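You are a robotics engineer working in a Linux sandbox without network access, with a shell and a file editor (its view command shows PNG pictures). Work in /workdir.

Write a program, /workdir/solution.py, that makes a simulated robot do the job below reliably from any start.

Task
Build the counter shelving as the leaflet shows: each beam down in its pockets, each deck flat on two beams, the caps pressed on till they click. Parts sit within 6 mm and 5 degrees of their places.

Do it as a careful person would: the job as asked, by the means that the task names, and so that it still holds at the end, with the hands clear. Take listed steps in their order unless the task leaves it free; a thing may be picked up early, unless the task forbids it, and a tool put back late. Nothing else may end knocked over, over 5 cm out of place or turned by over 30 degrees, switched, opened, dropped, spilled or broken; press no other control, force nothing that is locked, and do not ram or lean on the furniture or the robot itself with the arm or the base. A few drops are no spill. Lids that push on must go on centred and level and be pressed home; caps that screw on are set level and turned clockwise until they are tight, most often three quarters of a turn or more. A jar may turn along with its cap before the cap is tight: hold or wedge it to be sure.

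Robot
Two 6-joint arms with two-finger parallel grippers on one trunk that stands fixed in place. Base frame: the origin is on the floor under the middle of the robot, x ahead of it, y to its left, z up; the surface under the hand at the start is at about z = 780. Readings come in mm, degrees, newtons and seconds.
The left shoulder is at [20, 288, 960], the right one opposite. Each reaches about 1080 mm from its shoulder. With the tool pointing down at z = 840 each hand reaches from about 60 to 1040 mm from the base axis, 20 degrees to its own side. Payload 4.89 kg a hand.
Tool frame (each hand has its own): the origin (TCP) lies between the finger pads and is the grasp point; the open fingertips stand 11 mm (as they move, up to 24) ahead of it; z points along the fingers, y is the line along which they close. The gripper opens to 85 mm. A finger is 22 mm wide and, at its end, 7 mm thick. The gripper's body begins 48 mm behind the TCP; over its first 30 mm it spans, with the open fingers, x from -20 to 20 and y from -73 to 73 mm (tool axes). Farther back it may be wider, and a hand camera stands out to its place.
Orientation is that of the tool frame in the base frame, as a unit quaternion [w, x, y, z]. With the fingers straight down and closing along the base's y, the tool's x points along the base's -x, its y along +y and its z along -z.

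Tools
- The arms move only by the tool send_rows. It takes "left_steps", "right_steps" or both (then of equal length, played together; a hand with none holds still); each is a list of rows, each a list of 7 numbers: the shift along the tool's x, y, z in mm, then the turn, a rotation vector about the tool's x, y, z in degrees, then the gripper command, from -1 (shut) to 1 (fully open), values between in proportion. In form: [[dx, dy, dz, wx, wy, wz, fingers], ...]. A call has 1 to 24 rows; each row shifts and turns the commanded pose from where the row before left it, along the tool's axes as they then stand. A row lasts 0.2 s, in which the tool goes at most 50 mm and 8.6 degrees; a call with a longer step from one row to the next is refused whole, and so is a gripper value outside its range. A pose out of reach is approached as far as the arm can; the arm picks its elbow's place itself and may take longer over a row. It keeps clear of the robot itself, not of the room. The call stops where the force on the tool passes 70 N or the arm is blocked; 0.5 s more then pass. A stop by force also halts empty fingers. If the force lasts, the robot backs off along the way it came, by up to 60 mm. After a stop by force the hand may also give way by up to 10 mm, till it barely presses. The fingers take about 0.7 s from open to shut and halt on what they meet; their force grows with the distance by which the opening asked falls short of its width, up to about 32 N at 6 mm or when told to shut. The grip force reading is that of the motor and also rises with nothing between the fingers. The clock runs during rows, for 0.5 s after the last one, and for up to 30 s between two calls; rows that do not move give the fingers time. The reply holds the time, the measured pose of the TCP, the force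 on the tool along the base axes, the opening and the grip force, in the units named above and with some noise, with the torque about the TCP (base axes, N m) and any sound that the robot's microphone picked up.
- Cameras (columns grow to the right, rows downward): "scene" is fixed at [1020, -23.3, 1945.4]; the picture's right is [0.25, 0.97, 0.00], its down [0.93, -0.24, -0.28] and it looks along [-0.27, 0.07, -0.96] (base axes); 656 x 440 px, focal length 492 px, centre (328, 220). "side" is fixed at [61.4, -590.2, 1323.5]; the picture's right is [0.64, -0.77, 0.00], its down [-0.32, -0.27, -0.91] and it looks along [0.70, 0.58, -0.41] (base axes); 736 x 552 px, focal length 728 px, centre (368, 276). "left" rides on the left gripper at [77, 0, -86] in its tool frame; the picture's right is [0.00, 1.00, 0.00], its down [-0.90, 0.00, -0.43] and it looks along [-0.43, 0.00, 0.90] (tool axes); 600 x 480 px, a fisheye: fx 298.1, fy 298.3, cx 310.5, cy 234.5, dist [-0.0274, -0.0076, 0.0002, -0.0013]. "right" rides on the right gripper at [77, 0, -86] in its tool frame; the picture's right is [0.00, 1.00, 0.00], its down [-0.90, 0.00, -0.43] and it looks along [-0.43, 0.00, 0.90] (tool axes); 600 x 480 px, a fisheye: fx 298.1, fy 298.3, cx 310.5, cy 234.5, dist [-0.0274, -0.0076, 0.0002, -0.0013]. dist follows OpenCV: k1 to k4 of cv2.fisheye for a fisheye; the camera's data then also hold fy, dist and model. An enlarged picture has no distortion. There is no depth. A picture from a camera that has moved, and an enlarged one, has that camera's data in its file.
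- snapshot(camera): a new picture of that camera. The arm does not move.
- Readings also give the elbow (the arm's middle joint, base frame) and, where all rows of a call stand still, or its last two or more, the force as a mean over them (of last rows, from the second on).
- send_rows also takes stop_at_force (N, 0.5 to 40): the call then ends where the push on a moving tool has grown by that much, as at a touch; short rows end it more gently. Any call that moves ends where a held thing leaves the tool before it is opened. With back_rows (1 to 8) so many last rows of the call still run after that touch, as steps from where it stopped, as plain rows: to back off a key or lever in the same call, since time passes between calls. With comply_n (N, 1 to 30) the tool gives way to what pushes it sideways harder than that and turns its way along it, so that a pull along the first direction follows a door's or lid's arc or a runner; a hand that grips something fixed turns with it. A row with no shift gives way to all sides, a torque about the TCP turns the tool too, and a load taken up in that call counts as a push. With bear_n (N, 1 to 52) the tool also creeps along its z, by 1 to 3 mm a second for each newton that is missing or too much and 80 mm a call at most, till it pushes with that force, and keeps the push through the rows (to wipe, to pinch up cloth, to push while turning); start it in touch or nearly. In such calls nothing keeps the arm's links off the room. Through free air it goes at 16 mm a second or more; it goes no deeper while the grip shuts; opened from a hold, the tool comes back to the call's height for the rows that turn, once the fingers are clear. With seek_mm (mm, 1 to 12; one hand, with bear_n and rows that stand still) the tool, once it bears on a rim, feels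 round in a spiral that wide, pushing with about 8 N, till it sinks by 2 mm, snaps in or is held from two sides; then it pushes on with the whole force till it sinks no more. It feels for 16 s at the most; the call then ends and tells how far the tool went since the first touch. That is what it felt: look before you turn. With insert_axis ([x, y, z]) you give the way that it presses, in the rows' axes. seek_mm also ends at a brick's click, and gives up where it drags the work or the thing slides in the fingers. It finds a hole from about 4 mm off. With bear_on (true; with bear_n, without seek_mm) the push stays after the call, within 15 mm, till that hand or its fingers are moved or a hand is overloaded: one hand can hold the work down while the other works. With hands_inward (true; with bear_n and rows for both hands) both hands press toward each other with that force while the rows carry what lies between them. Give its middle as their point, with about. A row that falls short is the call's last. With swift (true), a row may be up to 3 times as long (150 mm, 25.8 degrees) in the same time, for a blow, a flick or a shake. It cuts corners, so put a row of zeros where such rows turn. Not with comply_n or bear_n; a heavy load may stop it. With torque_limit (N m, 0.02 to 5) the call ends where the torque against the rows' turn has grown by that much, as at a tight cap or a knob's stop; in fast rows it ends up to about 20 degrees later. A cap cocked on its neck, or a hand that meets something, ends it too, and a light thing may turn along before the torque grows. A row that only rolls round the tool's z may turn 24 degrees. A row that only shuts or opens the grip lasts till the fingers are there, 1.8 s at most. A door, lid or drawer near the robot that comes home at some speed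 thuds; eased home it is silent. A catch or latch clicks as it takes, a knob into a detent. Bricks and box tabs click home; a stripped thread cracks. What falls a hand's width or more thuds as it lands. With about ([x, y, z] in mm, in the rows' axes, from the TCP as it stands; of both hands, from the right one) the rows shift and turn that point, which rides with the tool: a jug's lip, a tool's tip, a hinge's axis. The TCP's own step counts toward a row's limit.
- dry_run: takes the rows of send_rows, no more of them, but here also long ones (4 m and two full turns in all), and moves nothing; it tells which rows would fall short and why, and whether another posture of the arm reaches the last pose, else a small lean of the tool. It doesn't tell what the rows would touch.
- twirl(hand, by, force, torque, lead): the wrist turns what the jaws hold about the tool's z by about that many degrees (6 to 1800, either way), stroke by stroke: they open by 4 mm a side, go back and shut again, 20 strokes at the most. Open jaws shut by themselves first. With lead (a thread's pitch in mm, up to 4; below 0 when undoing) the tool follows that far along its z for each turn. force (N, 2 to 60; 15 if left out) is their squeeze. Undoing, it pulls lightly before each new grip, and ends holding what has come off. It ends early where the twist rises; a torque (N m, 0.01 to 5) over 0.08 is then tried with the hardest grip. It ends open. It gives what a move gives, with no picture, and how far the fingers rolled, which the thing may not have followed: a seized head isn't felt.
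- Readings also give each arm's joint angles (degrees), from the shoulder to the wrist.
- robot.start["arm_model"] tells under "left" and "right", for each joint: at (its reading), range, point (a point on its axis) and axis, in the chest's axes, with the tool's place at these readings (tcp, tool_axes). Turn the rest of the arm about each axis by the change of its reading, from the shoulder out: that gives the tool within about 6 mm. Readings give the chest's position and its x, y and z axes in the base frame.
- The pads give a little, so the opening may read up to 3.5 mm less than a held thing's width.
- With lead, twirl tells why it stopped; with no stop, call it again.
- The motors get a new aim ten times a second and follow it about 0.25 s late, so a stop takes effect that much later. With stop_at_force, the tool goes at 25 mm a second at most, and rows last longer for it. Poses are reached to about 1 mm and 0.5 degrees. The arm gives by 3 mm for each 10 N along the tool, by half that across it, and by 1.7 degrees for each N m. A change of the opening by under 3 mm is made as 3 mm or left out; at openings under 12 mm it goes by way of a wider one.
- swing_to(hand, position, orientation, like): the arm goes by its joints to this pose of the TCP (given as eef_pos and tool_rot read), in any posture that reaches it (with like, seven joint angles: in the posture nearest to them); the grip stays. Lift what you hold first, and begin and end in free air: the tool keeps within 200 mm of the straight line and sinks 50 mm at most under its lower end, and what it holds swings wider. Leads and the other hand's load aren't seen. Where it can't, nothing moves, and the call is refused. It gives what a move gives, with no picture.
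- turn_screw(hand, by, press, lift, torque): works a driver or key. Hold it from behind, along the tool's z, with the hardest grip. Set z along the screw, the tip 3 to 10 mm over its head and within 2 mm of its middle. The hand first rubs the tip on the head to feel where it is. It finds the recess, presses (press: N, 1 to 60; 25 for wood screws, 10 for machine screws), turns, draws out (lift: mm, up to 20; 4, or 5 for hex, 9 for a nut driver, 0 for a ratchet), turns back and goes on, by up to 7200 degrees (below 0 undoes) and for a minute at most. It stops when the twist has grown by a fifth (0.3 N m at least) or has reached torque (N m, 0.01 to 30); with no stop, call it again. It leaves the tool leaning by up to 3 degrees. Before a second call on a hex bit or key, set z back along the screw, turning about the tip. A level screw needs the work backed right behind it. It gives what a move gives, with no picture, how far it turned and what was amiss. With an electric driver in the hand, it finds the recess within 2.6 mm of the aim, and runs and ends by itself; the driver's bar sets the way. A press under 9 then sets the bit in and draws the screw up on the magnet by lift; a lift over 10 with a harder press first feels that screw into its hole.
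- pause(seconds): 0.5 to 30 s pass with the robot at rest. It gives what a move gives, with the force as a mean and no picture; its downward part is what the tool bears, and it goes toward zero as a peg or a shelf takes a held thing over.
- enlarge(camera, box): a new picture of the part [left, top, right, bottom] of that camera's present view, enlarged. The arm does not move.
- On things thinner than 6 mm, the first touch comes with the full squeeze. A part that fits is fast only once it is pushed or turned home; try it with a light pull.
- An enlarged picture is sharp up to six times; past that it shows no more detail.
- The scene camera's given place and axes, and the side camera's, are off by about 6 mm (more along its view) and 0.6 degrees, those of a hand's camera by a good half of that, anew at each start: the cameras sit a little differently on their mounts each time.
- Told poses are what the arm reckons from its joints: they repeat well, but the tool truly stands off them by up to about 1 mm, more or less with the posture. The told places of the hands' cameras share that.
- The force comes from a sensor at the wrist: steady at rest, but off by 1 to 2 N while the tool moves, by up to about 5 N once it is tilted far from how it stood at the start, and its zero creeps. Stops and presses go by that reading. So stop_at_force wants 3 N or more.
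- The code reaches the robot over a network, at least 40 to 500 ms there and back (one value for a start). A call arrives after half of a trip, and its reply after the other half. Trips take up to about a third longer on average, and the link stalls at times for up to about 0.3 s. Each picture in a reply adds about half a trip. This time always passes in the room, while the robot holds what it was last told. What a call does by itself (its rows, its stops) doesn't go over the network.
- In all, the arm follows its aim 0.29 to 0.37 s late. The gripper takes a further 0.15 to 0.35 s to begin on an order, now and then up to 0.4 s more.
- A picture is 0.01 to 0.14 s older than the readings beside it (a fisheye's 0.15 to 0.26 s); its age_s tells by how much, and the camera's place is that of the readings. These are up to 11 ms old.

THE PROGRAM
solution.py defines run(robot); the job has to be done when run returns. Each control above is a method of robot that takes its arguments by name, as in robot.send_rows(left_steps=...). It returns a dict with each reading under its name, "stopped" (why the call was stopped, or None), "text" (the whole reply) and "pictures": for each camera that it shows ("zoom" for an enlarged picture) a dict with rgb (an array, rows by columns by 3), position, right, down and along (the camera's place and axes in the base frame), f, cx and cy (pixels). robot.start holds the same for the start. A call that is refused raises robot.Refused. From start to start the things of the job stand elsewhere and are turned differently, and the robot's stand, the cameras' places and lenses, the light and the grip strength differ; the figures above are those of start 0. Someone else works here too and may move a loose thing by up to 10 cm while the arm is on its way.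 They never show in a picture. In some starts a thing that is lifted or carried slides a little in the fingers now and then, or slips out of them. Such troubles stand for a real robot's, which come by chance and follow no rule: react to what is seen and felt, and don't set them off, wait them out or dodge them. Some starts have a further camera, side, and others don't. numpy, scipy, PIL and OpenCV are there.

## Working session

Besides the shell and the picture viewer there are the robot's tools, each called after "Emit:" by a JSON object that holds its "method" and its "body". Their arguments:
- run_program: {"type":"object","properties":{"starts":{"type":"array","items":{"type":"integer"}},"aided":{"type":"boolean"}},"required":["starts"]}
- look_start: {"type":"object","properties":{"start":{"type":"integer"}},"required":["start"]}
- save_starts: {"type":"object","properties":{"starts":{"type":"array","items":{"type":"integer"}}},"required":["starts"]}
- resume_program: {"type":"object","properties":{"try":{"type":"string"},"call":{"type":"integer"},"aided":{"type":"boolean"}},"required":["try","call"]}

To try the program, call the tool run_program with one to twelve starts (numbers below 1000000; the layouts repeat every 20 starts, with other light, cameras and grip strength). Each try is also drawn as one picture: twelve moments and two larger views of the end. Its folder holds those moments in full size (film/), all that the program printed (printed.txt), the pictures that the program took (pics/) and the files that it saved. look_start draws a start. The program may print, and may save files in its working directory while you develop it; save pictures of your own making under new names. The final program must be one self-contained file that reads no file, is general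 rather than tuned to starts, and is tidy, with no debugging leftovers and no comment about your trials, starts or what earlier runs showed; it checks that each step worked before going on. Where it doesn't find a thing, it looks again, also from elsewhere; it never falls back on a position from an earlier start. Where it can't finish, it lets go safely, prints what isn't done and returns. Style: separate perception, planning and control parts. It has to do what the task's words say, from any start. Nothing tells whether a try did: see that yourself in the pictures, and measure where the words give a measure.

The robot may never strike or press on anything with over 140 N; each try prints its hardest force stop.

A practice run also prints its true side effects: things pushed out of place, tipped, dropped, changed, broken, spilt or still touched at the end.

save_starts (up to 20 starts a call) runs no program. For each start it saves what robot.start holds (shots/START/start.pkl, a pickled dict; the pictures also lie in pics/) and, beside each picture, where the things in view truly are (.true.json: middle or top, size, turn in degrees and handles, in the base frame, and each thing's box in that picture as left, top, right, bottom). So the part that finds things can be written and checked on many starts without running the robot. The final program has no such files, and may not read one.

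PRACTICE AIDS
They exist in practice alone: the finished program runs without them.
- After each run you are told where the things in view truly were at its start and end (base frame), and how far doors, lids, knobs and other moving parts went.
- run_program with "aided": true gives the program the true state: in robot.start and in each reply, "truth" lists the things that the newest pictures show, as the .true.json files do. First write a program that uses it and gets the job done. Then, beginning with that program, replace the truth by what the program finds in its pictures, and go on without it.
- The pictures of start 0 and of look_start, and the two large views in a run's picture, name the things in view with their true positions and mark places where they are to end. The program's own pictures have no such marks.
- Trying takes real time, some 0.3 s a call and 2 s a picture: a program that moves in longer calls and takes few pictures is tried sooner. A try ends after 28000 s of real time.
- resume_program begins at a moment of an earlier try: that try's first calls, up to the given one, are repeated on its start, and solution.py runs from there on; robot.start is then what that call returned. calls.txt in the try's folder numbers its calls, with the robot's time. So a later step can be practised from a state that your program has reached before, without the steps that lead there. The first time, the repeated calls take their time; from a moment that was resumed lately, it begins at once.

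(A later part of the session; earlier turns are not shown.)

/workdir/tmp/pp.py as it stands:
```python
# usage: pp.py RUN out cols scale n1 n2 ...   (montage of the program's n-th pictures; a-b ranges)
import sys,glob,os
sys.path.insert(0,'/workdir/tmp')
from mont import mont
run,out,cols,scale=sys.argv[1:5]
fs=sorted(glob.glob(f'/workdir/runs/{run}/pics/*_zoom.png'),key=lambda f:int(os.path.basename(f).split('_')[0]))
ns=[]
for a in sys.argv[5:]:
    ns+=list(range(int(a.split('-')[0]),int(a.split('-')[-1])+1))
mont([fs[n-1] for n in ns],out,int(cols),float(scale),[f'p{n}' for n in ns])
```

View /workdir/tmp/m.png

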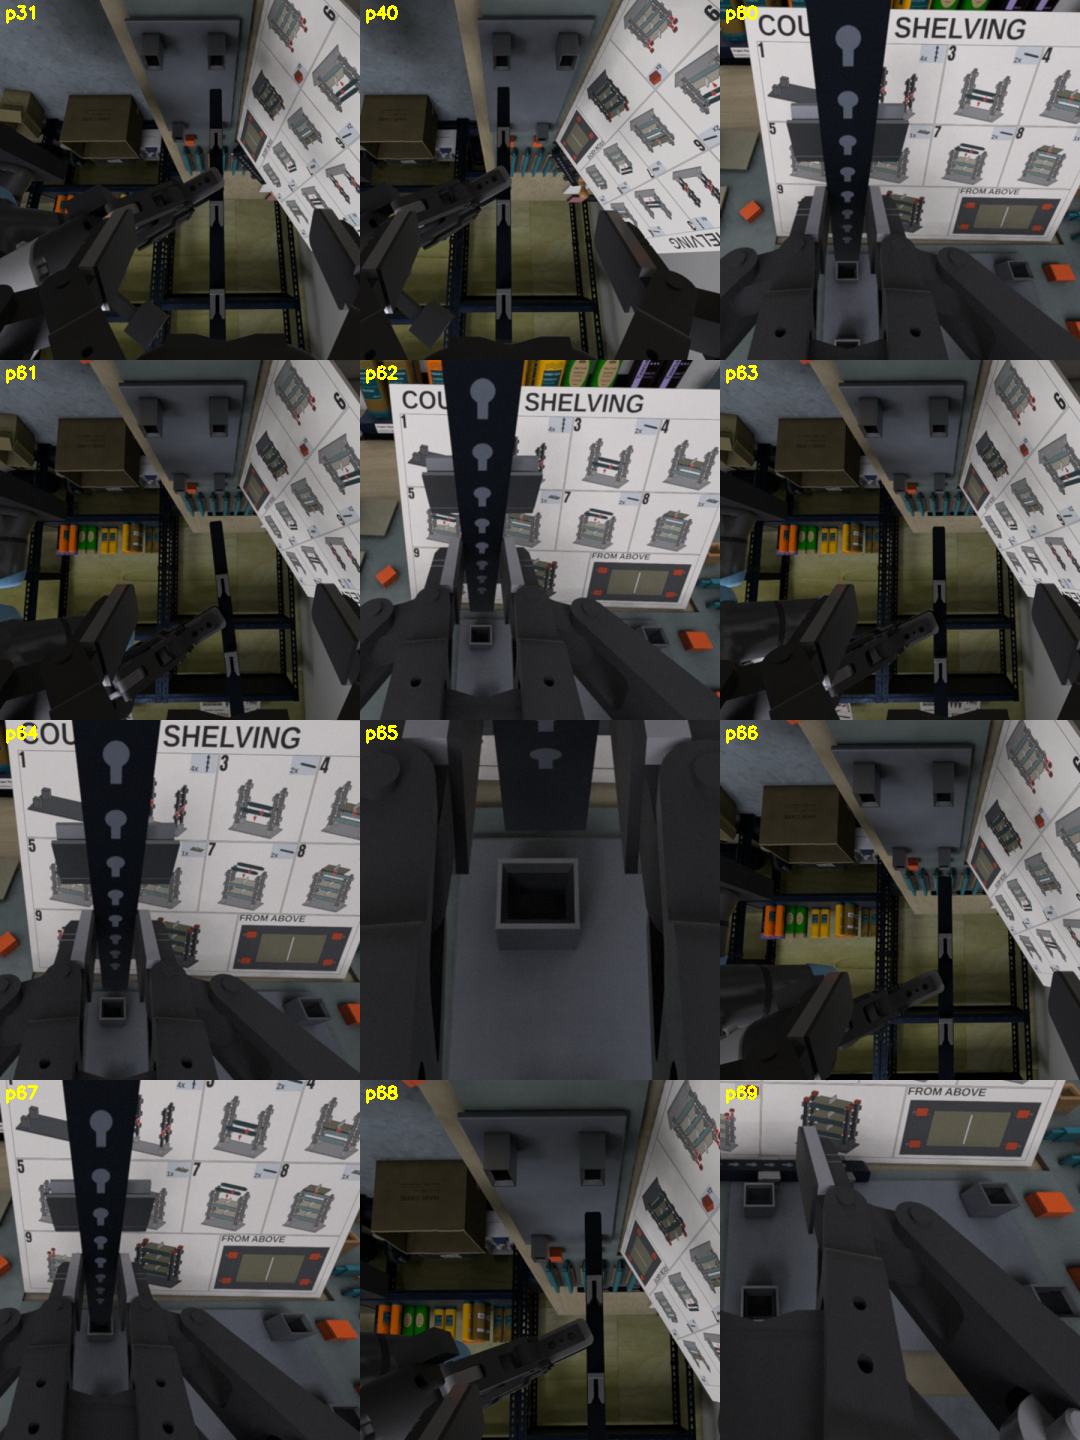

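```bash
cd /workdir; python3 tmp/pp.py 059_start230 tmp/m.png 3 0.7 53 54 55 56 57 58 195 196 59; cat src/e_fit.py; grep -nE "MOVE|TROUBLE|STAGE|LOST|HOOK|gone|CHECKPOINT" runs/059_start237/log.txt | cut -c1-170 | head -120
```

```text
# ---------------------------------------------------------------- perception: fitting shapes to edges

def grazes(view, thing):
    """Whether a view looks from low down at a post that lies flat."""
    return thing.shape is POST and abs(thing.T[2, 1]) > 0.9 and 0 < unit(view.eye - thing.at)[2] < 0.4


class Sighting:
    """The edge points of a thing that one view should show, matched to the edges in its picture."""

    def __init__(self, view, thing, hiders):
        self.view = view
        edges, R = (GLOSSY_POST if grazes(view, thing) else thing.shape).edges, thing.T[:3, :3]
        points = apply(thing.T, edges[:, :3])
        uv, depth = view.project(points)
        sight = (view.eye - points) @ R
        sight /= np.linalg.norm(sight, axis=1, keepdims=True)
        one, two = (sight * edges[:, 6:9]).sum(1), (sight * edges[:, 9:12]).sum(1)
        shown = np.where(edges[:, 18] > 0, one * two < 0, np.minimum(one, two) > np.where(one == two, 0.25, 0)) & view.contains(uv, 4) & (depth > 25)
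        shown &= (edges[:, 19] == 0) | (edges[:, 19] * one * view.f / depth > 3)
        shown &= np.abs((sight * edges[:, 3:6]).sum(1)) < 0.96
        shown[shown] = ~hiders.hide(view.eye, points[shown])
        self.edges = edges[shown]

    def match(self, T, reach):
        """Looks up to reach (mm) across each edge. Sets the offsets (mm), their weights and their gradients."""
        view, edges, R = self.view, self.edges, T[:3, :3]
        self.points = apply(T, edges[:, :3])
        uv, depth = view.project(self.points)
        along = view.project(self.points + edges[:, 3:6] @ R.T)[0] - uv
        outward = view.project(self.points + edges[:, 12:15] @ R.T)[0] - uv
        along /= np.maximum(np.linalg.norm(along, axis=1, keepdims=True), 1e-9)
        normal = along[:, ::-1] * (1, -1)
        normal *= np.where((normal * outward).sum(1) < 0, -1, 1)[:, None]
        self.pixel = float(np.median(depth)) / view.f
        span = max(reach / self.pixel, 2.0)
        step = max(span / 10, 0.7)
        offsets = np.arange(-math.ceil(span / step) - 2, math.ceil(span / step) + 3) * step
        places = uv[:, None] + offsets[:, None] * normal[:, None]
        image = view.blurred(0.7 if step < 1.2 else 1.5)
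        sideways = along[:, None] * min(1.2 / self.pixel, 4.0)
        profile = sum(sample(image, places + k * sideways) for k in (-1, 0, 1))
        profile = np.log(profile) if span > 5 else profile / profile.mean(1, keepdims=True)
        change = profile[:, :-2] - profile[:, 2:]
        contrast = edges[:, None, 15:18]
        response = np.where(contrast.any(2), (change * contrast).sum(2), np.abs(change).mean(2))
        peak = (response[:, 1:-1] >= response[:, :-2]) & (response[:, 1:-1] > response[:, 2:])
        strength = np.maximum(response[:, 1:-1], 0) * peak
        strength = strength ** 2 / (strength ** 2 + 0.06 ** 2) * strength ** 0.3
        best = np.argmax(strength * (1 - 0.5 * (offsets[2:-2] / offsets[-1]) ** 2), axis=1)
        rows = np.arange(len(best))
        before, top, after = (response[rows, best + k] for k in range(3))
        fraction = np.clip(0.5 * (before - after) / np.minimum(before - 2 * top + after, -1e-9), -0.5, 0.5)
        self.weight = peak[rows, best] * np.maximum(top, 0) ** 2 / (top ** 2 + 0.06 ** 2)
        self.offset = (offsets[best + 2] + fraction * step) * depth / view.f
        slope = -((uv - view.centre) * normal).sum(1, keepdims=True) / view.f
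        self.gradient = np.hstack([normal, slope]) @ view.T[:3, :3].T

    def jacobian(self, centre):
        """Change of the offsets with a shift (mm) of the thing and a turn (degrees) about the centre."""
        return np.hstack([self.gradient, np.cross(self.points - centre, self.gradient) * (math.pi / 180)])


def sightings_of(thing, views, others):
    points = apply(thing.T, thing.shape.edges[::3, :3])
    found = [Sighting(view, thing, Solids([thing, *others, *view.blockers])) for view in views
             if view.contains(view.project(points)[0]).any()]
    return [s for s in found if len(s.edges) >= 4]


def shown_edges(thing, views, others):
    return sum(len(s.edges) for s in sightings_of(thing, views, others))


FREE = np.array([30.0, 30.0, 30.0, 20.0, 20.0, 20.0])


def fit(thing, views, others=(), reaches=(6, 3, 1.5, 1), slack=FREE):
    """Moves a thing till its edges lie on those in the views.

    slack tells how far it may shift (mm) along and turn (degrees) about its own axes. The result's
    score is the share of its visible edge points that were found; its support is their number."""
    T, sightings = thing.T, []
    for stage, reach in enumerate(reaches):
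        if stage % 2 == 0:
            sightings = sightings_of(Thing(thing.shape, T), views, others)
        if not sightings:
            return Thing(thing.shape, thing.T, 0.0)
        for s in sightings:
            s.match(T, reach)
        J = np.vstack([s.jacobian(T[:3, 3]) for s in sightings])
        J = np.hstack([J[:, :3] @ T[:3, :3], J[:, 3:] @ T[:3, :3]])
        offset, weight = (np.concatenate([getattr(s, name) for s in sightings]) for name in ("offset", "weight"))
        noise = np.concatenate([np.full(len(s.offset), math.hypot(0.25, 0.6 * s.pixel)) for s in sightings])
        back = inv(T) @ thing.T
        pull, step = np.r_[back[:3, 3], turn_of(back[:3, :3])] / slack ** 2, np.zeros(6)
        for scale in np.geomspace(max(reach, 1.0), max(reach / 4, 0.4), 5):
            w = weight / (1 + ((offset - J @ step) / np.maximum(scale, noise)) ** 2) ** 2 / (3 * noise) ** 2
            step = np.linalg.solve((J.T * w) @ J + np.diag(slack ** -2.0), (J.T * w) @ offset + pull)
        T = T @ pose(step[:3], rot_vec(step[3:]))
    found = weight * np.exp(-0.5 * ((offset - J @ step) / (1.8 * noise)) ** 2)
    return Thing(thing.shape, T, float(found.sum() / (len(found) + 3)), float(found.sum()))


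def slid(thing, views, others, axis, shifts):
    """The shift along one of its axes at which most of a thing's cross edges are met, and their number."""
    counts = np.zeros(len(shifts))
    for s in sightings_of(thing, views, others):
        edges = s.edges[np.abs(s.edges[:, 3:6] @ axis) < 0.8]
        if len(edges):
            s.edges = np.tile(edges, (len(shifts), 1))
            s.edges[:, :3] += np.repeat(shifts, len(edges))[:, None] * axis
            s.match(thing.T, 2.0)
            counts += (s.weight * np.exp(-0.5 * (s.offset / 1.5) ** 2)).reshape(len(shifts), -1).sum(1) - 0.3 * len(edges)
    return counts.max(), Thing(thing.shape, thing.T @ pose(shifts[counts.argmax()] * axis))


def best_fit(guesses, views, others=(), reaches=(6, 3, 1.5, 1), slack=FREE):
    return max((fit(guess, views, others, reaches, slack) for guess in guesses), key=lambda thing: thing.score)


# ---------------------------------------------------------------- perception: camera calibration

def ray_gaps(eye_a, rays_a, eye_b, rays_b):
    """How far two rays pass each other, and their lengths to that place."""
    across, base = np.cross(rays_a, rays_b), eye_b - eye_a
    square = np.maximum((across ** 2).sum(1), 1e-9)
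    lengths = [(np.cross(base, rays) * across).sum(1) / square for rays in (rays_b, rays_a)]
    return (base * across).sum(1) / np.sqrt(square), *lengths


def feature_pairs(views):
    """Pixels that show the same spot in two views."""
    sift, matcher, features, pairs = cv2.SIFT_create(1200, contrastThreshold=0.015), cv2.BFMatcher(), [], []
    for view in views:
        clear = 1 - cv2.dilate(view.covered(view.blockers), np.ones((15, 15), np.uint8))
        points, marks = sift.detectAndCompute(cv2.cvtColor(view.rgb, cv2.COLOR_RGB2GRAY), clear)
        features.append((np.array([p.pt for p in points]) - 0.25, marks))
    for (a, (uv_a, marks_a)), (b, (uv_b, marks_b)) in itertools.combinations(zip(views, features), 2):
        if min(len(uv_a), len(uv_b)) < 10 or np.linalg.norm(a.eye - b.eye) < 60:
            continue
        good = [(m.queryIdx, m.trainIdx) for m, n in matcher.knnMatch(marks_a, marks_b, k=2) if m.distance < 0.75 * n.distance]
        if len(good) >= 8:
            at_a, at_b = uv_a[[i for i, _ in good]], uv_b[[j for _, j in good]]
            miss, *lengths = ray_gaps(a.eye, a.rays(at_a), b.eye, b.rays(at_b))
            keep = np.flatnonzero((np.abs(miss) < 20) & (np.min(lengths, 0) > 120) & (np.max(lengths, 0) < 800))
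            keep = keep[::1 + len(keep) // 60]
            if len(keep) >= 6:
                pairs.append((a, at_a[keep], b, at_b[keep]))
    return pairs


def finger_offset(views):
    """Where the TCP lies in the frame of the camera that took these views, all with the hand wide open."""
    steady = copy.copy(views[0])
    steady.rgb, steady.told = np.mean([view.rgb for view in views], 0), CAMERA_MOUNT
    steady.layers, steady.blockers = {}, []
    shape = finger_shape()
    guesses = [Thing(shape, pose(shift)) for shift in itertools.product((-5, 0, 5), (-4, 0, 4), (-6, 0, 6))]
    fingers = best_fit(guesses, [steady], reaches=(4, 3, 2, 1, 0.6), slack=np.array([8, 8, 8, 0.02, 0.02, 0.02]))
    if fingers.score < 0.5:
        raise Trouble("a hand's camera doesn't show its fingers")
    return apply(inv(steady.T), fingers.at - 7 * Z)


def calibrate(views):
    """Corrects the cameras' told places, so that the views agree with each other and with the fingers."""
    cameras = list(dict.fromkeys(view.camera for view in views))
    seen = [finger_offset([view for view in views if view.camera is camera]) for camera in cameras]
    told, pairs = apply(inv(CAMERA_MOUNT), -7 * Z), feature_pairs(views)

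    def misses(turns):
        for camera, turn, offset in zip(cameras, turns.reshape(-1, 3), seen):
            camera.correction = pose(told - rot_vec(turn) @ offset, rot_vec(turn))
        terms = [turns * 1.5]
        for a, at_a, b, at_b in pairs:
            miss, length_a, length_b = ray_gaps(a.eye, a.rays(at_a), b.eye, b.rays(at_b))
            terms.append(miss * 900 / np.clip(length_a + length_b, 500, 2000))
        return np.concatenate(terms)

    turns = np.full(3 * len(cameras), 1e-3)
    for scale in (3.0, 1.0, 0.6):
        turns = optimize.least_squares(misses, turns, loss="cauchy", f_scale=scale, max_nfev=20).x
    misses(turns)
5:c36 p16 t59 CHECKPOINT built 0 real 118 cpu 27 MB 653
7:c44 p18 t107 MOVE Pick post [949.5 -174.8 794.0 67.7 -65.4 -70.5] right 46.1 [-0.00 16.6 -6.79 90.7 -90.7 52.4]
28:c68 p27 t150 CHECKPOINT built 1 real 216 cpu 33 MB 653
31:c81 p32 t186 MOVE Pick post [1045.2 -92.5 797.5 -84.9 8.72 -7.39] right 80.7 [-5.31 -19.8 -35.3 -43.6 -33.5 -98.0]
37:c89 p34 t202 STAGE [740.0 -370.2 787.0 -52.4 -90.7 90.7]
40:c96 p35 t219 CHECKPOINT built 1 real 289 cpu 42 MB 653
43:c112 p40 t259 MOVE Pick post [739.5 -370.7 787.4 -52.4 -90.6 90.5] right 7.80 [-0.00 -21.6 2.21 -90.7 -90.7 -52.4]
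71:c140 p51 t303 CHECKPOINT built 2 real 382 cpu 48 MB 653
73:c148 p53 t349 MOVE Drag post [977.7 -21.3 789.1 74.3 63.0 61.2] right 91.1 [1029.0 -74.1 789.1 62.8 80.2 78.1] True [879.9 -16.5 822.7]
86:c173 p58 t404 CHECKPOINT built 2 real 509 cpu 83 MB 653
88:c181 p61 t426 MOVE Drag post [1012.2 -58.0 787.4 69.9 69.6 68.9] right 91.0 [1019.3 -32.3 787.4 67.5 73.3 72.5] False [1040.4 -99.3 808.6]
93:c201 p66 t482 CHECKPOINT built 2 real 598 cpu 101 MB 653
95:c209 p69 t502 MOVE Drag post [1013.2 -31.0 787.4 69.7 70.4 70.0] right 91.0 [1024.2 -59.3 787.4 61.6 81.7 81.1] True [896.1 -36.7 822.6]
105:c233 p74 t566 CHECKPOINT built 2 real 710 cpu 121 MB 653
107:c242 p77 t589 MOVE Drag post [1022.8 -58.2 787.5 69.9 69.6 68.3] right 91.0 [1022.1 -31.4 787.5 67.5 73.1 71.8] False [1048.6 -101.4 808.8]
112:c262 p82 t644 gone post [999.6 71.0 788.0] 0.26
113:c262 p82 t644 CHECKPOINT built 2 real 798 cpu 140 MB 653
116:c270 p85 t664 MOVE Drag post [1019.8 -35.5 787.4 65.7 76.3 75.6] right 90.9 [1026.7 -64.3 787.4 56.7 87.5 86.6] True [913.1 -49.9 823.0]
126:c294 p90 t725 CHECKPOINT built 2 real 896 cpu 159 MB 653
128:c302 p93 t746 MOVE Drag post [1024.3 -46.5 787.3 -72.8 65.5 -66.0] right 91.1 [1008.9 -23.2 787.3 -74.5 62.6 -63.1] False [1055.5 -84.3 808.5]
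136:c322 p98 t805 CHECKPOINT built 2 real 1002 cpu 180 MB 653
138:c330 p101 t825 MOVE Drag post [1015.7 -14.7 787.6 69.4 71.6 72.0] right 90.9 [1027.6 -58.0 787.6 56.4 88.6 88.4] True [907.0 -26.1 823.0]
150:c356 p106 t892 CHECKPOINT built 2 real 1112 cpu 198 MB 653
152:c364 p109 t913 HOOK PICK [-57.5 -0.00 67.9 170.2 0.00 -58.6]
154:c370 p111 t957 MOVE Pick beam [573.1 -142.9 791.6 -0.44 -0.42 87.9] right 23.6 [87.1 0.00 18.1 170.2 0.00 -58.6]
160:c379 p113 t975 MOVE Drag post [1027.9 -49.2 787.3 -72.0 67.1 -66.6] right 0.00 [994.8 -18.8 787.3 -79.2 53.6 -53.4] False [1108.8 -173.6 925.8]
166:c400 p119 t1027 MOVE Drag post [995.3 -16.8 788.5 -78.1 55.4 -53.5] right 0.00 [1000.4 -36.5 788.5 -80.6 49.8 -48.0] False [771.0 -89.2 883.4]
173:c421 p125 t1077 MOVE Drag post [1009.4 -50.7 791.8 65.3 80.7 79.4] right 0.00 [979.8 -30.4 791.8 60.1 87.3 85.6] False [954.2 -142.2 882.1]
180:c441 p131 t1121 MOVE Drag post [1009.2 -50.3 791.3 63.3 81.8 77.9] right 0.00 [989.4 -24.6 791.3 57.0 89.2 85.0] False [1089.9 -179.6 928.2]
186:c461 p137 t1166 STAGE [920.0 -280.2 791.0 -0.00 -0.00 -150.0]
189:c467 p138 t1184 CHECKPOINT built 2 real 1554 cpu 296 MB 653
191:c475 p141 t1206 MOVE Pick post [1002.9 -33.4 791.6 -82.2 49.5 -47.8] right 53.9 [-0.00 -20.5 -26.3 -37.5 37.5 84.2]
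197:c487 p143 t1234 STAGE [740.0 -370.2 787.0 -52.4 90.7 -90.7]
200:c494 p144 t1250 CHECKPOINT built 2 real 1607 cpu 303 MB 653
203:c508 p149 t1287 MOVE Pick post [739.6 -370.8 787.0 -52.7 90.7 -90.5] right 7.35 [0.00 -21.4 -3.68 -80.2 -80.2 -61.5]
229:c533 p158 t1332 CHECKPOINT built 3 real 1673 cpu 309 MB 653
232:c540 p160 t1368 CHECKPOINT built 3 real 1735 cpu 335 MB 653
233:c540 p160 t1368 HOOK PICK [-57.5 -0.00 67.9 170.2 0.00 -58.6]
235:c544 p162 t1404 MOVE Pick beam [921.2 -278.6 798.6 0.14 -1.30 -149.7] right 14.3 [87.1 0.00 18.1 170.2 0.00 -58.6]
241:c552 p164 t1418 MOVE Drag post [1135.0 116.1 849.4 -9.74 -126.0 -122.8] right 0.00 [1040.4 -54.0 849.4 -14.1 -127.4 -124.7] False [1075.5 -50.2 960.6]
243:c557 p165 t1435 TROUBLE a post has moved
245:c558 p166 t1435 MOVE Drag post [1135.0 116.1 849.4 -9.74 -126.0 -122.8] right 0.00 [1073.2 104.0 849.4 39.6 111.1 112.0] False [1076.9 -140.5 933.9]
247:c563 p167 t1450 TROUBLE a post has moved
249:c564 p168 t1450 MOVE Drag post [1135.0 116.1 849.4 -9.74 -126.0 -122.8] right 0.00 [1081.8 107.0 849.4 36.5 113.7 114.1] False [1020.4 -43.1 959.9]
251:c571 p169 t1476 TROUBLE a post has moved
253:c572 p170 t1476 MOVE Drag post [1135.0 116.1 849.4 -9.74 -126.0 -122.8] right 0.00 [1073.2 104.0 849.4 39.6 111.1 112.0] False [1088.7 -130.4 959.9]
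258:c588 p174 t1520 STAGE [920.0 -280.2 791.0 -0.00 -0.00 -150.0]
261:c594 p175 t1537 CHECKPOINT built 3 real 1983 cpu 437 MB 653
263:c604 p178 t1564 MOVE Drag post [1008.8 87.9 788.4 56.3 -84.8 -86.8] right 0.00 [970.6 24.1 788.4 58.4 -82.3 -84.2] True [988.1 64.0 818.4]
274:c633 p183 t1664 CHECKPOINT built 3 real 2119 cpu 487 MB 653
275:c633 p183 t1664 MOVE Drag post [971.1 36.2 789.6 -72.7 -61.7 64.3] right 92.1 [1001.0 36.0 789.6 -72.9 -61.3 63.9] True [948.4 33.2 819.4]
282:c655 p188 t1724 CHECKPOINT built 3 real 2179 cpu 503 MB 653
283:c655 p188 t1724 MOVE Drag post [1001.2 36.7 787.9 -72.9 -61.8 64.5] right 92.0 [1024.0 71.5 787.9 -75.3 -57.2 59.8] False [958.5 -3.54 810.3]
288:c673 p193 t1774 CHECKPOINT built 3 real 2229 cpu 515 MB 653
289:c673 p193 t1774 MOVE Drag post [1019.3 71.2 788.6 -78.0 -52.1 54.4] right 0.00 [1011.9 98.1 788.6 -79.4 -49.1 51.4] True [983.8 53.4 819.7]
296:c696 p198 t1857 CHECKPOINT built 3 real 2342 cpu 567 MB 653
297:c696 p198 t1857 MOVE Drag post [1012.3 99.8 789.2 -77.6 -52.6 53.6] left 0.00 [1011.3 204.6 789.2 -78.5 -50.6 51.6] True [1005.3 139.6 814.9]
304:c708 p199 t1916 TROUBLE the fingertips didn't meet the part that they were to draw
305:c708 p199 t1916 CHECKPOINT built 3 real 2440 cpu 616 MB 653
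318:c723 p204 t1970 CHECKPOINT built 3 real 2502 cpu 634 MB 653
319:c723 p204 t1970 HOOK PICK [37.0 0.00 86.3 0.00 122.0 0.00]
325:c729 p206 t2015 MOVE Pick beam [918.9 -281.0 797.6 0.58 -2.80 -150.0] right 15.5 [92.8 0.00 14.3 -0.00 -122.0 -0.00]
337:c737 p208 t2031 MOVE Drag post [1011.4 99.4 788.6 -77.0 -53.6 54.8] right 0.00 [980.5 130.3 788.6 -78.3 -50.7 51.8] False [993.6 -86.3 879.1]
356:c756 p214 t2076 MOVE Drag post [978.6 123.1 788.1 -78.7 -49.8 52.8] right 0.00 [947.6 154.0 788.1 -79.9 -46.9 49.9] False [1008.0 -68.7 871.0]
376:c776 p220 t2126 MOVE Drag post [977.3 142.8 787.9 50.4 -90.4 -90.9] right 0.00 [955.5 180.7 787.9 47.8 -92.9 -93.6] False [1003.9 -47.0 870.5]
397:c796 p226 t2174 MOVE Drag post [971.8 176.5 787.6 43.5 -97.1 -98.1] right 0.00 [919.7 83.4 787.6 28.0 -109.4 -110.9] False [1016.1 17.1 868.7]
419:c817 p232 t2238 STAGE [740.0 -370.2 791.0 -0.00 -0.00 -150.0]
428:c824 p233 t2259 CHECKPOINT built 3 real 2922 cpu 776 MB 653
429:c824 p233 t2259 MOVE Drag post [914.9 142.7 787.6 16.6 -118.1 -118.2] right 90.6 [963.1 -30.7 787.6 15.7 -118.6 -118.7] True [942.4 29.7 816.6]
464:c851 p238 t2318 CHECKPOINT built 3 real 3008 cpu 785 MB 653
465:c851 p238 t2318 MOVE Drag post [916.1 87.0 789.7 21.0 -116.3 -115.7] right 90.9 [979.9 7.90 789.7 29.0 -111.0 -110.4] True [942.2 4.80 821.6]
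499:c877 p243 t2378 CHECKPOINT built 3 real 3100 cpu 794 MB 653
500:c877 p243 t2378 HOOK PICK [-37.0 -0.00 86.3 157.4 -0.00 -87.3]
504:c881 p245 t2415 MOVE Pick beam [733.2 -373.2 791.1 0.13 -0.16 -149.8] right 15.5 [92.8 0.00 14.3 157.4 0.00 -87.3]
515:c889 p247 t2431 MOVE Drag post [1146.7 -122.3 827.5 -37.7 -107.6 -105.9] right 0.00 [1080.9 24.6 827.5 -25.6 -107.1 -98.5] False [1082.3 -193.2 946.2]
521:c894 p248 t2444 TROUBLE a post has moved
523:c895 p249 t2444 MOVE Drag post [1146.7 -122.3 827.5 -37.7 -107.6 -105.9] right 0.00 [1093.7 -2.12 827.5 -27.2 -107.2 -99.5] False [1029.6 -163.6 940.8]
529:c900 p250 t2454 TROUBLE a post has moved
531:c901 p251 t2454 MOVE Drag post [1146.7 -122.3 827.5 -37.7 -107.6 -105.9] right 0.00 [1093.7 -2.12 827.5 -27.2 -107.2 -99.5] False [1024.8 -177.3 927.4]
538:c907 p252 t2468 TROUBLE a post has moved
540:c908 p253 t2468 MOVE Drag post [1146.7 -122.3 827.5 -37.7 -107.6 -105.9] right 0.00 [1102.7 35.4 827.5 -45.8 -107.4 -110.5] False [1079.0 -233.6 981.7]
546:c913 p254 t2481 TROUBLE a post has moved
548:c914 p255 t2481 STAGE [740.0 -325.2 791.0 0.00 0.00 180.0]
557:c921 p256 t2500 CHECKPOINT built 3 real 3308 cpu 857 MB 653
573:c940 p264 t2548 CHECKPOINT built 3 real 3366 cpu 868 MB 653
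577:c944 p266 t2568 MOVE Drag post [984.7 25.7 787.1 13.4 -117.2 -115.8] right 90.9 [1004.1 -165.2 787.1 3.09 -122.2 -121.6] True [1007.7 -88.6 818.9]
623:c976 p271 t2640 CHECKPOINT built 3 real 3491 cpu 893 MB 653
624:c976 p271 t2640 MOVE Pick post [992.7 -164.6 786.7 13.5 -120.2 -120.3] right 90.0 [5.11 18.3 45.9 16.9 -39.8 90.9]
637:c985 p273 t2659 STAGE [740.0 -415.2 787.0 69.3 69.3 69.3]
645:c991 p274 t2674 CHECKPOINT built 3 real 3531 cpu 895 MB 653
650:c996 p276 t2681 MOVE Pick post [740.0 -415.1 786.5 69.4 69.3 69.1] right 7.80 [0.00 21.6 2.21 90.7 90.7 -52.4]
703:c1024 p287 t2728 CHECKPOINT built 4 real 3605 cpu 898 MB 653
709:c1030 p289 t2760 MOVE Pick beam [740.4 -323.2 790.5 0.38 0.76 179.7] right 4.20 [-12.0 -0.00 17.5 180.0 0.00 0.00]
788:c1070 p306 t2818 CHECKPOINT built 5 real 3742 cpu 919 MB 653
794:c1076 p308 t2844 MOVE Pick beam [746.8 -181.1 799.2 0.46 -0.21 90.1] right 15.8 [6.90 0.00 25.3 179.0 0.00 18.8]
854:c1108 p320 t2893 CHECKPOINT built 6 real 3851 cpu 934 MB 653
861:c1115 p322 t2917 MOVE Pick deck [924.1 491.5 794.8 4.78 6.38 52.7] left 4.95 [0.00 0.00 32.5 127.3 127.3 0.00]
875:c1126 p323 t2944 LOST [928.4 490.2 885.8]
880:c1132 p326 t2957 TROUBLE a part has slipped out of the left hand
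881:c1132 p326 t2957 CHECKPOINT built 6 real 3927 cpu 946 MB 653
889:c1142 p331 t2983 MOVE Pick deck [765.7 475.3 794.8 0.24 0.31 89.9] left 4.95 [0.00 0.00 32.5 127.3 127.3 0.00]
945:c1170 p343 t3027 CHECKPOINT built 7 real 4022 cpu 959 MB 653
951:c1176 p345 t3057 MOVE Pick beam [680.9 -179.3 798.9 -0.59 -0.41 90.0] right 13.9 [-5.10 0.00 25.3 179.0 0.00 18.8]
1022:c1214 p360 t3112 CHECKPOINT built 8 real 4140 cpu 980 MB 653
1027:c1219 p362 t3135 MOVE Pick beam [713.7 -181.0 799.8 0.89 0.36 90.1] right 12.0 [5.10 0.00 25.3 -0.00 -168.0 -0.00]
1087:c1251 p374 t3184 CHECKPOINT built 9 real 4240 cpu 995 MB 653
1092:c1256 p376 t3200 MOVE Pick deck [649.5 475.4 794.8 -0.02 0.22 89.9] left 4.95 [0.00 0.00 32.5 127.3 127.3 0.00]
1139:c1280 p385 t3240 CHECKPOINT built 10 real 4312 cpu 1002 MB 653
1145:c1286 p387 t3276 MOVE Pick beam [780.0 -180.4 799.2 0.19 0.32 90.0] right 12.6 [-9.98 0.00 25.9 0.00 156.0 0.00]
1215:c1323 p402 t3332 CHECKPOINT built 11 real 4447 cpu 1031 MB 653
1220:c1328 p404 t3357 MOVE Pick beam [614.1 -179.7 799.2 4.31 4.32 89.9] right 22.9 [-15.8 0.00 24.9 0.00 140.0 0.00]
1300:c1369 p421 t3429 CHECKPOINT built 12 real 4590 cpu 1058 MB 653
1305:c1374 p423 t3443 MOVE Pick deck [926.4 488.8 791.8 0.09 3.83 51.1] left 4.95 [0.00 0.00 32.5 127.3 -127.3 0.00]
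1318:c1384 p424 t3461 LOST [928.2 489.7 864.2]
1323:c1390 p427 t3473 TROUBLE a part has slipped out of the left hand
1324:c1390 p427 t3473 CHECKPOINT built 12 real 4641 cpu 1064 MB 653
1332:c1400 p432 t3492 MOVE Pick deck [926.0 488.7 791.9 0.29 4.09 51.2] left 5.55 [0.00 8.37 34.8 116.4 116.4 -20.5]
1388:c1427 p443 t3533 CHECKPOINT built 13 real 4712 cpu 1070 MB 653
1394:c1433 p445 t3550 MOVE Pick cap [635.6 332.5 796.9 -0.32 0.00 90.0] left 2.85 [6.32 0.00 21.4 178.5 0.00 -23.5]
1457:c1464 p456 t3600 CHECKPOINT built 14 real 4804 cpu 1078 MB 653
```

View /workdir/tmp/m.png

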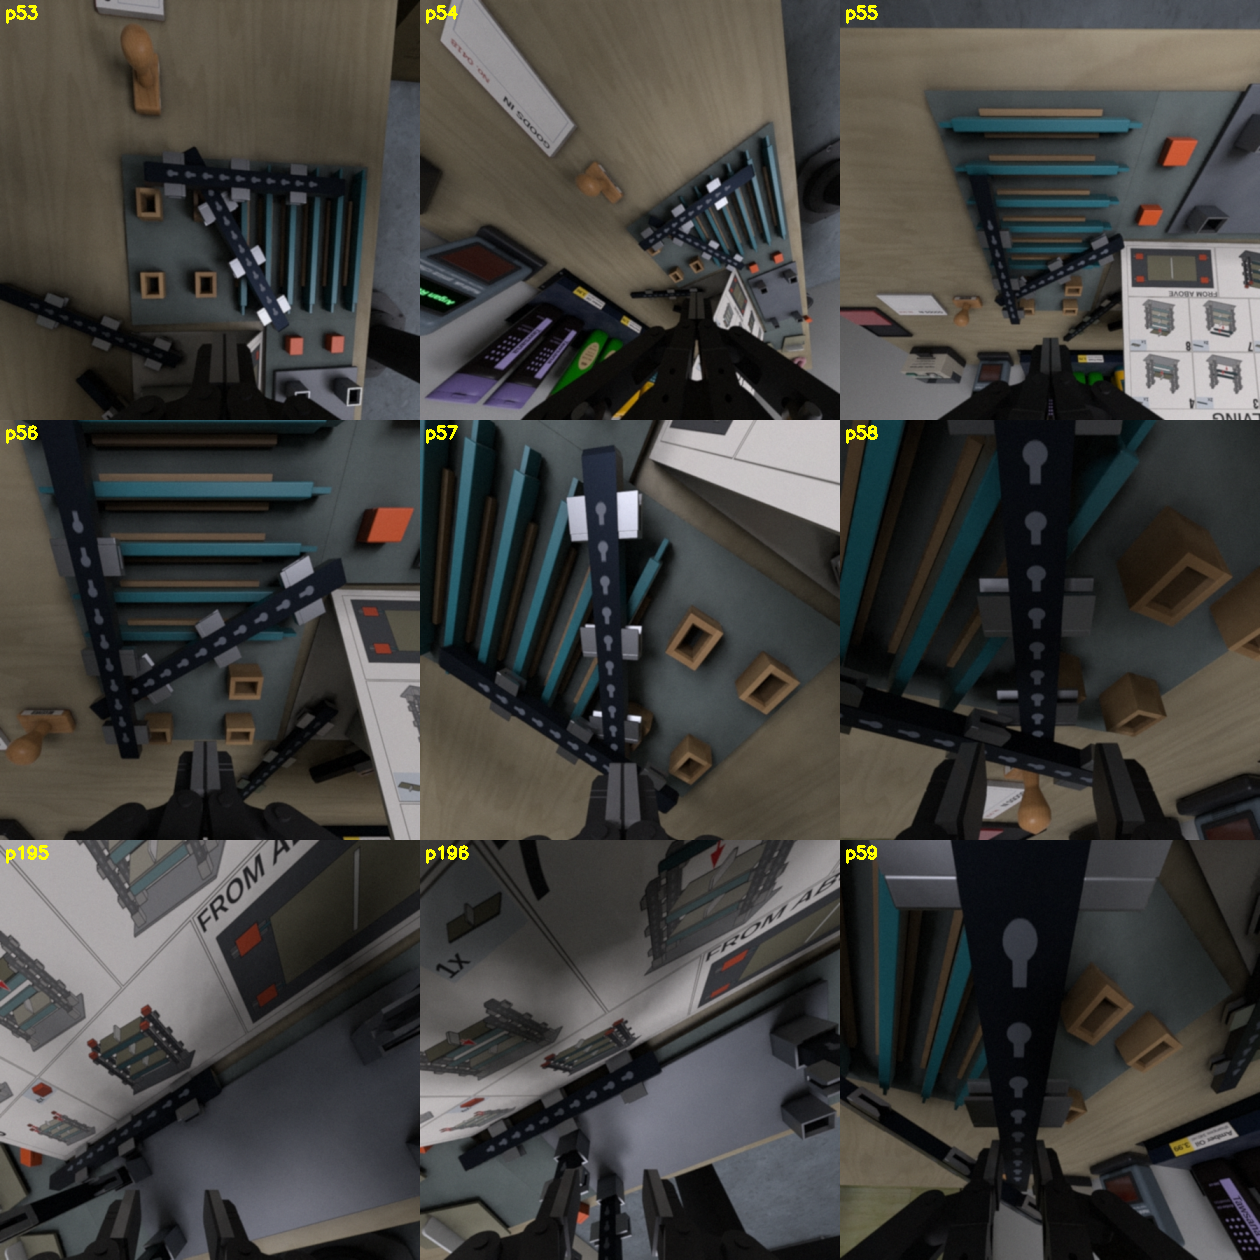

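```bash
cd /workdir; sed -n 1,260p src/f_find.py
```

```text
# ---------------------------------------------------------------- perception: finding things

TABLE_Z, FARTHEST, BENCH_EDGE = 780.0, 1150.0, -92.0
BENCH = np.array([(520.0, -800.0, TABLE_Z), (1270.0, 800.0, TABLE_Z)])


def ramp(values, low, high):
    return np.clip((values - low) / (high - low), 0, 1)


# How well a pixel fits each surface, from its lightness, redness and blueness against the table's.
COLOURS = {
    "post": lambda light, red, blue: ramp(-light, 0.7, 1.15) * ramp(blue - red, 0.12, 0.27),
    "beam": lambda light, red, blue: ramp(-red, 0.26, 0.4),
    "cap": lambda light, red, blue: ramp(red, 0.32, 0.46),
    "white": lambda light, red, blue: ramp(light, -0.1, 0.2) * ramp(blue, 0.04, 0.1) * ramp(red, -0.2, -0.12),
    "mat": lambda light, red, blue: ramp(blue - red, 0.14, 0.22) * ramp(-light, -0.05, 0.1),
    "table": lambda light, red, blue: ramp(red - blue, -0.19, -0.13) * ramp(-red, -0.13, -0.09) * ramp(light, -1.9, -1.6),
}


def tone_of(colours):
    logs = np.log(colours)
    return np.stack([logs.mean(-1), logs[..., 0] - logs[..., 1], logs[..., 2] - logs[..., 1]], -1)


def grid_of(low, high, step):
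    return np.stack(np.meshgrid(*(np.arange(a, b + 1e-6, s) for a, b, s in zip(low, high, step)), indexing="ij"), -1)


def bench_tones(view):
    uv = view.project(grid_of(*BENCH, (12, 12, 1)).reshape(-1, 3))[0]
    uv = uv[view.contains(uv)]
    return tone_of(sample(view.blurred(1.5), uv)) if len(uv) else np.zeros((0, 3))


def learn_table_tone(views):
    """Finds each camera's colour of the table: the commonest among the warm ones on the bench."""
    for camera in {view.camera for view in views}:
        tones = np.vstack([bench_tones(view) for view in views if view.camera is camera])
        tones = tones[tones[:, 1] - tones[:, 2] > np.median(tones[:, 1] - tones[:, 2])]
        tone = np.median(tones, 0)
        for width in (0.08, 0.05, 0.04):
            tone = np.median(tones[np.abs(tones - tone)[:, 1:].max(1) < width], 0)
        camera.table_tone = tone


def colour_map(view, name):
    if name in view.layers:
        return view.layers[name]
    if "tones" not in view.layers:
        table = view.camera.table_tone.copy()
        tones = bench_tones(view)
        bare = tones[np.abs(tones - table)[:, 1:].max(1) < 0.04, 0]
        if len(bare) > 30:
            table[0] = np.clip(np.percentile(bare, 70), table[0] - 0.3, table[0] + 0.3)
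        view.layers["tones"] = (tone_of(view.blurred(0.7)) - table).astype(np.float32)
    fitting = COLOURS["white" if name == "deck" else name](*view.layers["tones"].transpose(2, 0, 1))
    if name in ("post", "deck"):
        # A post's keyholes count as post; of all that is white, only thin strips count as a deck's handle.
        size = (int((9 if name == "post" else 16) * view.f / max(view.eye[2] - TABLE_Z - 30, 100)) | 1) + 2
        kernel = cv2.getStructuringElement(cv2.MORPH_ELLIPSE, (size, size))
        fitting = cv2.morphologyEx(fitting, cv2.MORPH_CLOSE if name == "post" else cv2.MORPH_TOPHAT, kernel)
    view.layers[name] = fitting
    return view.layers[name]


class Evidence:
    """For each cell of a space, the share of the views that show a colour there, and their number."""

    def __init__(self, views, colour, low, high, step, hiders=()):
        self.low, self.step = np.array(low, float), np.array(step, float)
        self.cells = grid_of(low, high, step).astype(np.float32)
        total, self.count = np.zeros((2, *self.cells.shape[:3]), np.float32)
        for view in views:
            uv, depth = view.project(self.cells)
            inside = view.contains(uv) & (depth > 40)
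            if inside.any():
                limit = np.where(cv2.dilate(view.covered(view.blockers), np.ones((7, 7), np.uint8)), 0, view.depths(hiders))
                column, row = uv[inside].round().astype(int).T
                seen = depth[inside] < limit[row, column] - 1
                total[inside] += colour_map(view, colour)[row, column] * seen
                self.count[inside] += seen
        self.share = total / np.maximum(self.count, 1)

    def keep_thin(self, width):
        size = int(width / self.step[0]) | 1
        self.share -= ndimage.grey_opening(self.share, (size, size, 1))

    def scan(self, inside, outside, rotations, heights, least):
        """Yields the poses at which a template fits, best first. What a pose explains is not used again."""
        votes = ((self.share - 0.3) * np.minimum(self.count / 2, 1)).astype(np.float32)
        points = np.vstack([inside, outside])
        weights = np.r_[np.full(len(inside), 1 / len(inside)), np.full(len(outside), -1 / max(len(outside), 1))]
        pad = int(np.linalg.norm(points, axis=1).max() / self.step[0]) + 2
        votes = np.pad(votes.transpose(2, 0, 1), ((1, 1), (2 * pad, 2 * pad), (2 * pad, 2 * pad)))
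        shown = np.argwhere(votes.max(0) > 0.25)
        if not len(shown):
            return
        (i0, j0), (i1, j1) = np.maximum(shown.min(0) - pad // 2, 2 * pad), shown.max(0) + pad // 2
        options = list(itertools.product(rotations, heights))
        shifts = np.array([np.round((points @ R.T + (z - self.low[2]) * Z) / self.step) for R, z in options], int)
        shifts[..., 2] = np.clip(shifts[..., 2] + 1, 0, len(votes) - 1)
        best, which = np.full((i1 - i0, j1 - j0), -np.inf, np.float32), np.zeros((i1 - i0, j1 - j0), int)
        for n, shift in enumerate(shifts):
            score = np.zeros_like(best)
            for (i, j, k), weight in zip(shift, weights):
                cv2.scaleAdd(votes[k, i0 + i:i1 + i, j0 + j:j1 + j], weight, score, score)
            which[score > best] = n
            best = np.maximum(best, score)
        rows, columns = np.nonzero(best > least)
        cells = shifts[which[rows, columns]] + np.column_stack([rows + i0, columns + j0, 0 * rows])[:, None]
        while len(cells):
            scores = votes[cells[..., 2], cells[..., 0], cells[..., 1]] @ weights
            n = int(np.argmax(scores))
            if scores[n] < least:
                return
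            R, z = options[which[rows[n], columns[n]]]
            yield pose((*(self.low[:2] + (np.array([rows[n] + i0, columns[n] + j0]) - 2 * pad) * self.step[:2]), z), R)
            for i, j, k in cells[n, :len(inside)]:
                near = votes[max(k - 4, 0):k + 5, i - 3:i + 4, j - 3:j + 4]
                near[:] = np.minimum(near, 0)


def turns(first, last, step, then=np.eye(3)):
    return [rot(Z, angle) @ then for angle in np.arange(first, last + 1e-6, step)]


def sheet(x, y, step, R=np.eye(3)):
    return grid_of((x[0], y[0], 0), (x[1], y[1], 0), (step, step, 1)).reshape(-1, 3) @ R.T


NOTHING = np.zeros((0, 3))
LEVEL = np.array([30.0, 30.0, 10.0, 0.02, 0.02, 10.0])


def first_fitting(poses, shape, views, others, reaches, slack, least, tries=4):
    found = (fit(Thing(shape, T), views, others, reaches, slack) for T in itertools.islice(poses, tries))
    return next((thing for thing in found if thing.score > least), None)


def find_stand(views):
    """The leaflet's stand, upright or toppled onto its back."""
    evidence = Evidence(views, "white", BENCH[0] + 5 * Z, BENCH[1] + 290 * Z, (10, 10, 10))
    panel = sheet((20, 280), (-190, 190), 63.3, STAND_FOLD)
    beside = np.vstack([sheet((20, 280), (y, y), 32, STAND_FOLD) for y in (-232, 232)] + [sheet((325, 325), (-190, 190), 63, STAND_FOLD)])
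    plate, beside_plate = sheet((15, 175), (-190, 190), 53.3), np.vstack([sheet((15, 175), (y, y), 20) for y in (-232, 232)])
    guesses = [*itertools.islice(evidence.scan(panel, beside, turns(-30, 30, 3), [TABLE_Z + 4], 0.1), 1),
               *itertools.islice(evidence.scan(np.vstack([plate, panel[:21]]), beside_plate, turns(-30, 30, 3, rot(Y, 87)),
                                               [TABLE_Z + 195], 0.1), 1)]
    guesses = [Thing(STAND, shifted(T, back * X)) for T in guesses for back in (-30, -15, 0, 15)]
    stand = best_fit(guesses, views, reaches=(20, 15, 8, 4, 2)) if guesses else None
    return stand if stand and stand.score > 0.35 else None


def find_tray(views, hiders):
    top = TABLE_Z + MAT_THICKNESS
    evidence = Evidence(views, "mat", BENCH[0] + 8 * Z, BENCH[1] + 8 * Z, (5, 5, 5), hiders)
    inside = np.vstack([sheet((-50, 265), (y, y), 35) for y in (-428, -230, 230, 428)] + [sheet((x, x), (-420, 420), 60) for x in (-52, 76)])
    outside = np.vstack([sheet((-50, 265), (y, y), 35) for y in (-453, 453)] + [sheet((-75, -75), (-420, 420), 60)]
                        + [sheet((290, 290), (y, y + 180), 45) for y in (-420, 240)])
    return first_fitting(evidence.scan(inside, outside, turns(-20, 20, 1), [top], 0.2), TRAY, views, hiders, (8, 5, 3, 1.5), LEVEL, 0.25)


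def find_base(views, others, near):
    """The base plate with all that stands on it, looked for outward from where it is thought to be."""
    shifts = sorted(sheet((-100, 100), (-100, 100), 12.5), key=np.linalg.norm)
    poses = (near.T @ pose(shift, rot(Z, angle)) for shift in shifts for angle in (0, -6, 6))
    return first_fitting(poses, near.shape, views, others, (8, 5, 3, 1.5, 1), LEVEL, 0.42, None)


def rod(axis, half_length, step):
    return np.linspace(-half_length, half_length, 1 + round(2 * half_length / step))[:, None] * axis


LYING_POST = np.column_stack([Y, Z, X])


def part_places(shape, views, hiders, low, high):
    """Yields rough poses of such parts between two corners, likeliest first."""
    heights = np.arange(low[2] + 7, high[2] + 1, 7.0)
    evidence = Evidence(views, shape.kind, (*low[:2], low[2] + 7), (*high[:2], high[2] + 14), (4, 4, 7), hiders)
    evidence.keep_thin(24 if shape is DECK else 56)
    if shape is POST:
        tall = Evidence(views, shape.kind, (*low[:2], low[2] + 40), (*high[:2], low[2] + 240), (4, 4, 25), hiders)
        tall.keep_thin(56)
        yield from (shifted(T, -11 * Z) for T in tall.scan(rod(Z, 87.5, 25), NOTHING, [np.eye(3)], [low[2] + 140], 0.35))
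        slants = [R for slope in (0, -6, 6, -13, 13) for R in turns(0, 177, 3, rot(Y, slope) @ LYING_POST)]
        yield from evidence.scan(rod(Z, 120, 10), NOTHING, slants, heights[:-1], 0.07)
    elif shape is BEAM:
        slants = [R for slope in (0, -7, 7) for R in turns(0, 177, 3, rot(Y, slope))]
        yield from evidence.scan(rod(X, 92, 9), NOTHING, slants, heights[:-1], 0.15)
    elif shape is DECK:
        yield from (shifted(T, -28 * Z) for T in evidence.scan(rod(Y, 32, 6), NOTHING, turns(0, 176, 4), heights[2:], 0.15))
    else:
        yield from evidence.scan(grid_of((-6, -6, -4), (6, 6, 4), (6, 6, 8)).reshape(-1, 3), NOTHING, [np.eye(3)], heights[:-1], 0.25)


def fit_part(shape, T, views, others):
    """Fits a part from a rough pose, trying each way up that it may lie."""
    if shape is POST:
        bars = [fit(Thing(BAR, T @ pose(rotation=rot(Z, roll))), views, others, (10, 6, 3, 1.5)) for roll in (0, 45, 90, 135)]
        bars.sort(key=lambda bar: -bar.score)
        rolls = [bars[0].T, bars[1].T, bars[0].T @ pose(rotation=rot(Z, 90))]
        tries = [slid(Thing(POST, T @ pose(rotation=rot(Y, flip))), views, others, Z, np.arange(-54, 55, 2.0))
                 for T in rolls for flip in (0, 180)]
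        guesses = [thing for _, thing in sorted(tries, key=lambda pair: -pair[0])[:3]]
        return best_fit(guesses, views, others, (4, 3, 1.5, 1))
    if shape is BEAM:
        beam = best_fit([Thing(BEAM, T @ pose(rotation=rot(X, roll))) for roll in (0, 45, 90, 135)], views, others, (7, 4, 2))
        tries = [slid(Thing(BEAM, beam.T @ pose(rotation=rot(X, flip))), views, others, X, np.arange(-40, 41, 2.0)) for flip in (0, 180)]
        return way_up(best_fit([thing for _, thing in tries], views, others, (3, 1.5, 1)), views, others)
    if shape is DECK:
        return best_fit([Thing(DECK, shifted(T, up * Z)) for up in (-6, 0, 6)], views, others, (7, 4, 2, 1))
    lyings = [R for lying in (np.eye(3), rot(X, 90), rot(Y, 90)) for R in turns(0, 150, 30, lying)]
    cap = best_fit([Thing(CAP, pose(T[:3, 3], R)) for R in lyings], views, others, (7, 4, 2, 1))
    return way_up(cap, views, others)


def cap_marks(cap, view):
    """How clearly a view shows the seam under a cap's roof, and its dark opening, where this pose has them."""
    def light(along, middle):
        return math.log(sample(view.blurred(0.7), view.project(apply(cap.T, rod(along, 7, 1.75) + middle))[0]).mean())

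    sight = unit(apply(inv(cap.T), view.eye))
    opening = min(light(X, (0, y, -9)) for y in (-8.5, 8.5)) - min(light(X, (0, y, -9)) for y in (-4, 0, 4))
    marks = (sight[2] < -0.35) * -sight[2] * np.clip(0.3 * (opening - 0.2), -0.04, 0.06)
    for out, along, half in ((X, Y, 13), (Y, X, 10)):
        middles = math.copysign(half, sight @ out) * out + (CAP_HEIGHT / 2 - CAP_ROOF) * Z + rod(Z, 1.5, 0.375)
        seam = max(min(light(along, middle - 1.7 * Z), light(along, middle + 1.7 * Z)) - light(along, middle) for middle in middles)
        marks += (abs(sight @ out) > 0.3) * abs(sight @ out) * np.clip(seam - 0.025, -0.025, 0.06)
    return marks


def notch_marks(beam, view, others):
    """How much more of the beam's colour a view shows along its tabs' lower edges than in the notches above them."""
    total, flipped = 0.0, Thing(BEAM, beam.T @ pose(rotation=rot(X, 180)))
    for end in (-92, 92):
        notch, edge = (apply(T, rod(X, 4, 2) + (end, 0, 9.7)) for T in (beam.T, flipped.T))
        points = np.vstack([notch, edge])
        uv = view.project(points)[0]
        open_behind = all(np.isinf(Solids([thing]).entry(view.eye, spot - view.eye)).all() for thing, spot in ((beam, notch), (flipped, edge)))
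        if open_behind and view.contains(uv).all() and not Solids([*others, *view.blockers]).hide(view.eye, points).any():
            in_notch, on_edge = sample(colour_map(view, "beam"), uv).reshape(2, -1).mean(1)
            total += on_edge - in_notch
    return total


def way_up(part, views, others):
    """Tells a part's top from its other sides, where its outline alone doesn't."""
    if part.shape is BEAM:
        tries = [fit(Thing(BEAM, part.T @ pose(rotation=rot(X, roll))), views, others, (2, 1.5, 1)) for roll in (0, 180)]
        return max(tries, key=lambda beam: beam.score + 0.2 * (beam.T[2, 2] > 0.9) + 0.05 * sum(notch_marks(beam, view, others) for view in views))
    return cap_way_up(part, views, others) if part.shape is CAP else part


def cap_way_up(cap, views, others):
    """Tells which of a cap's six faces is its top, and which way its long side lies."""
```

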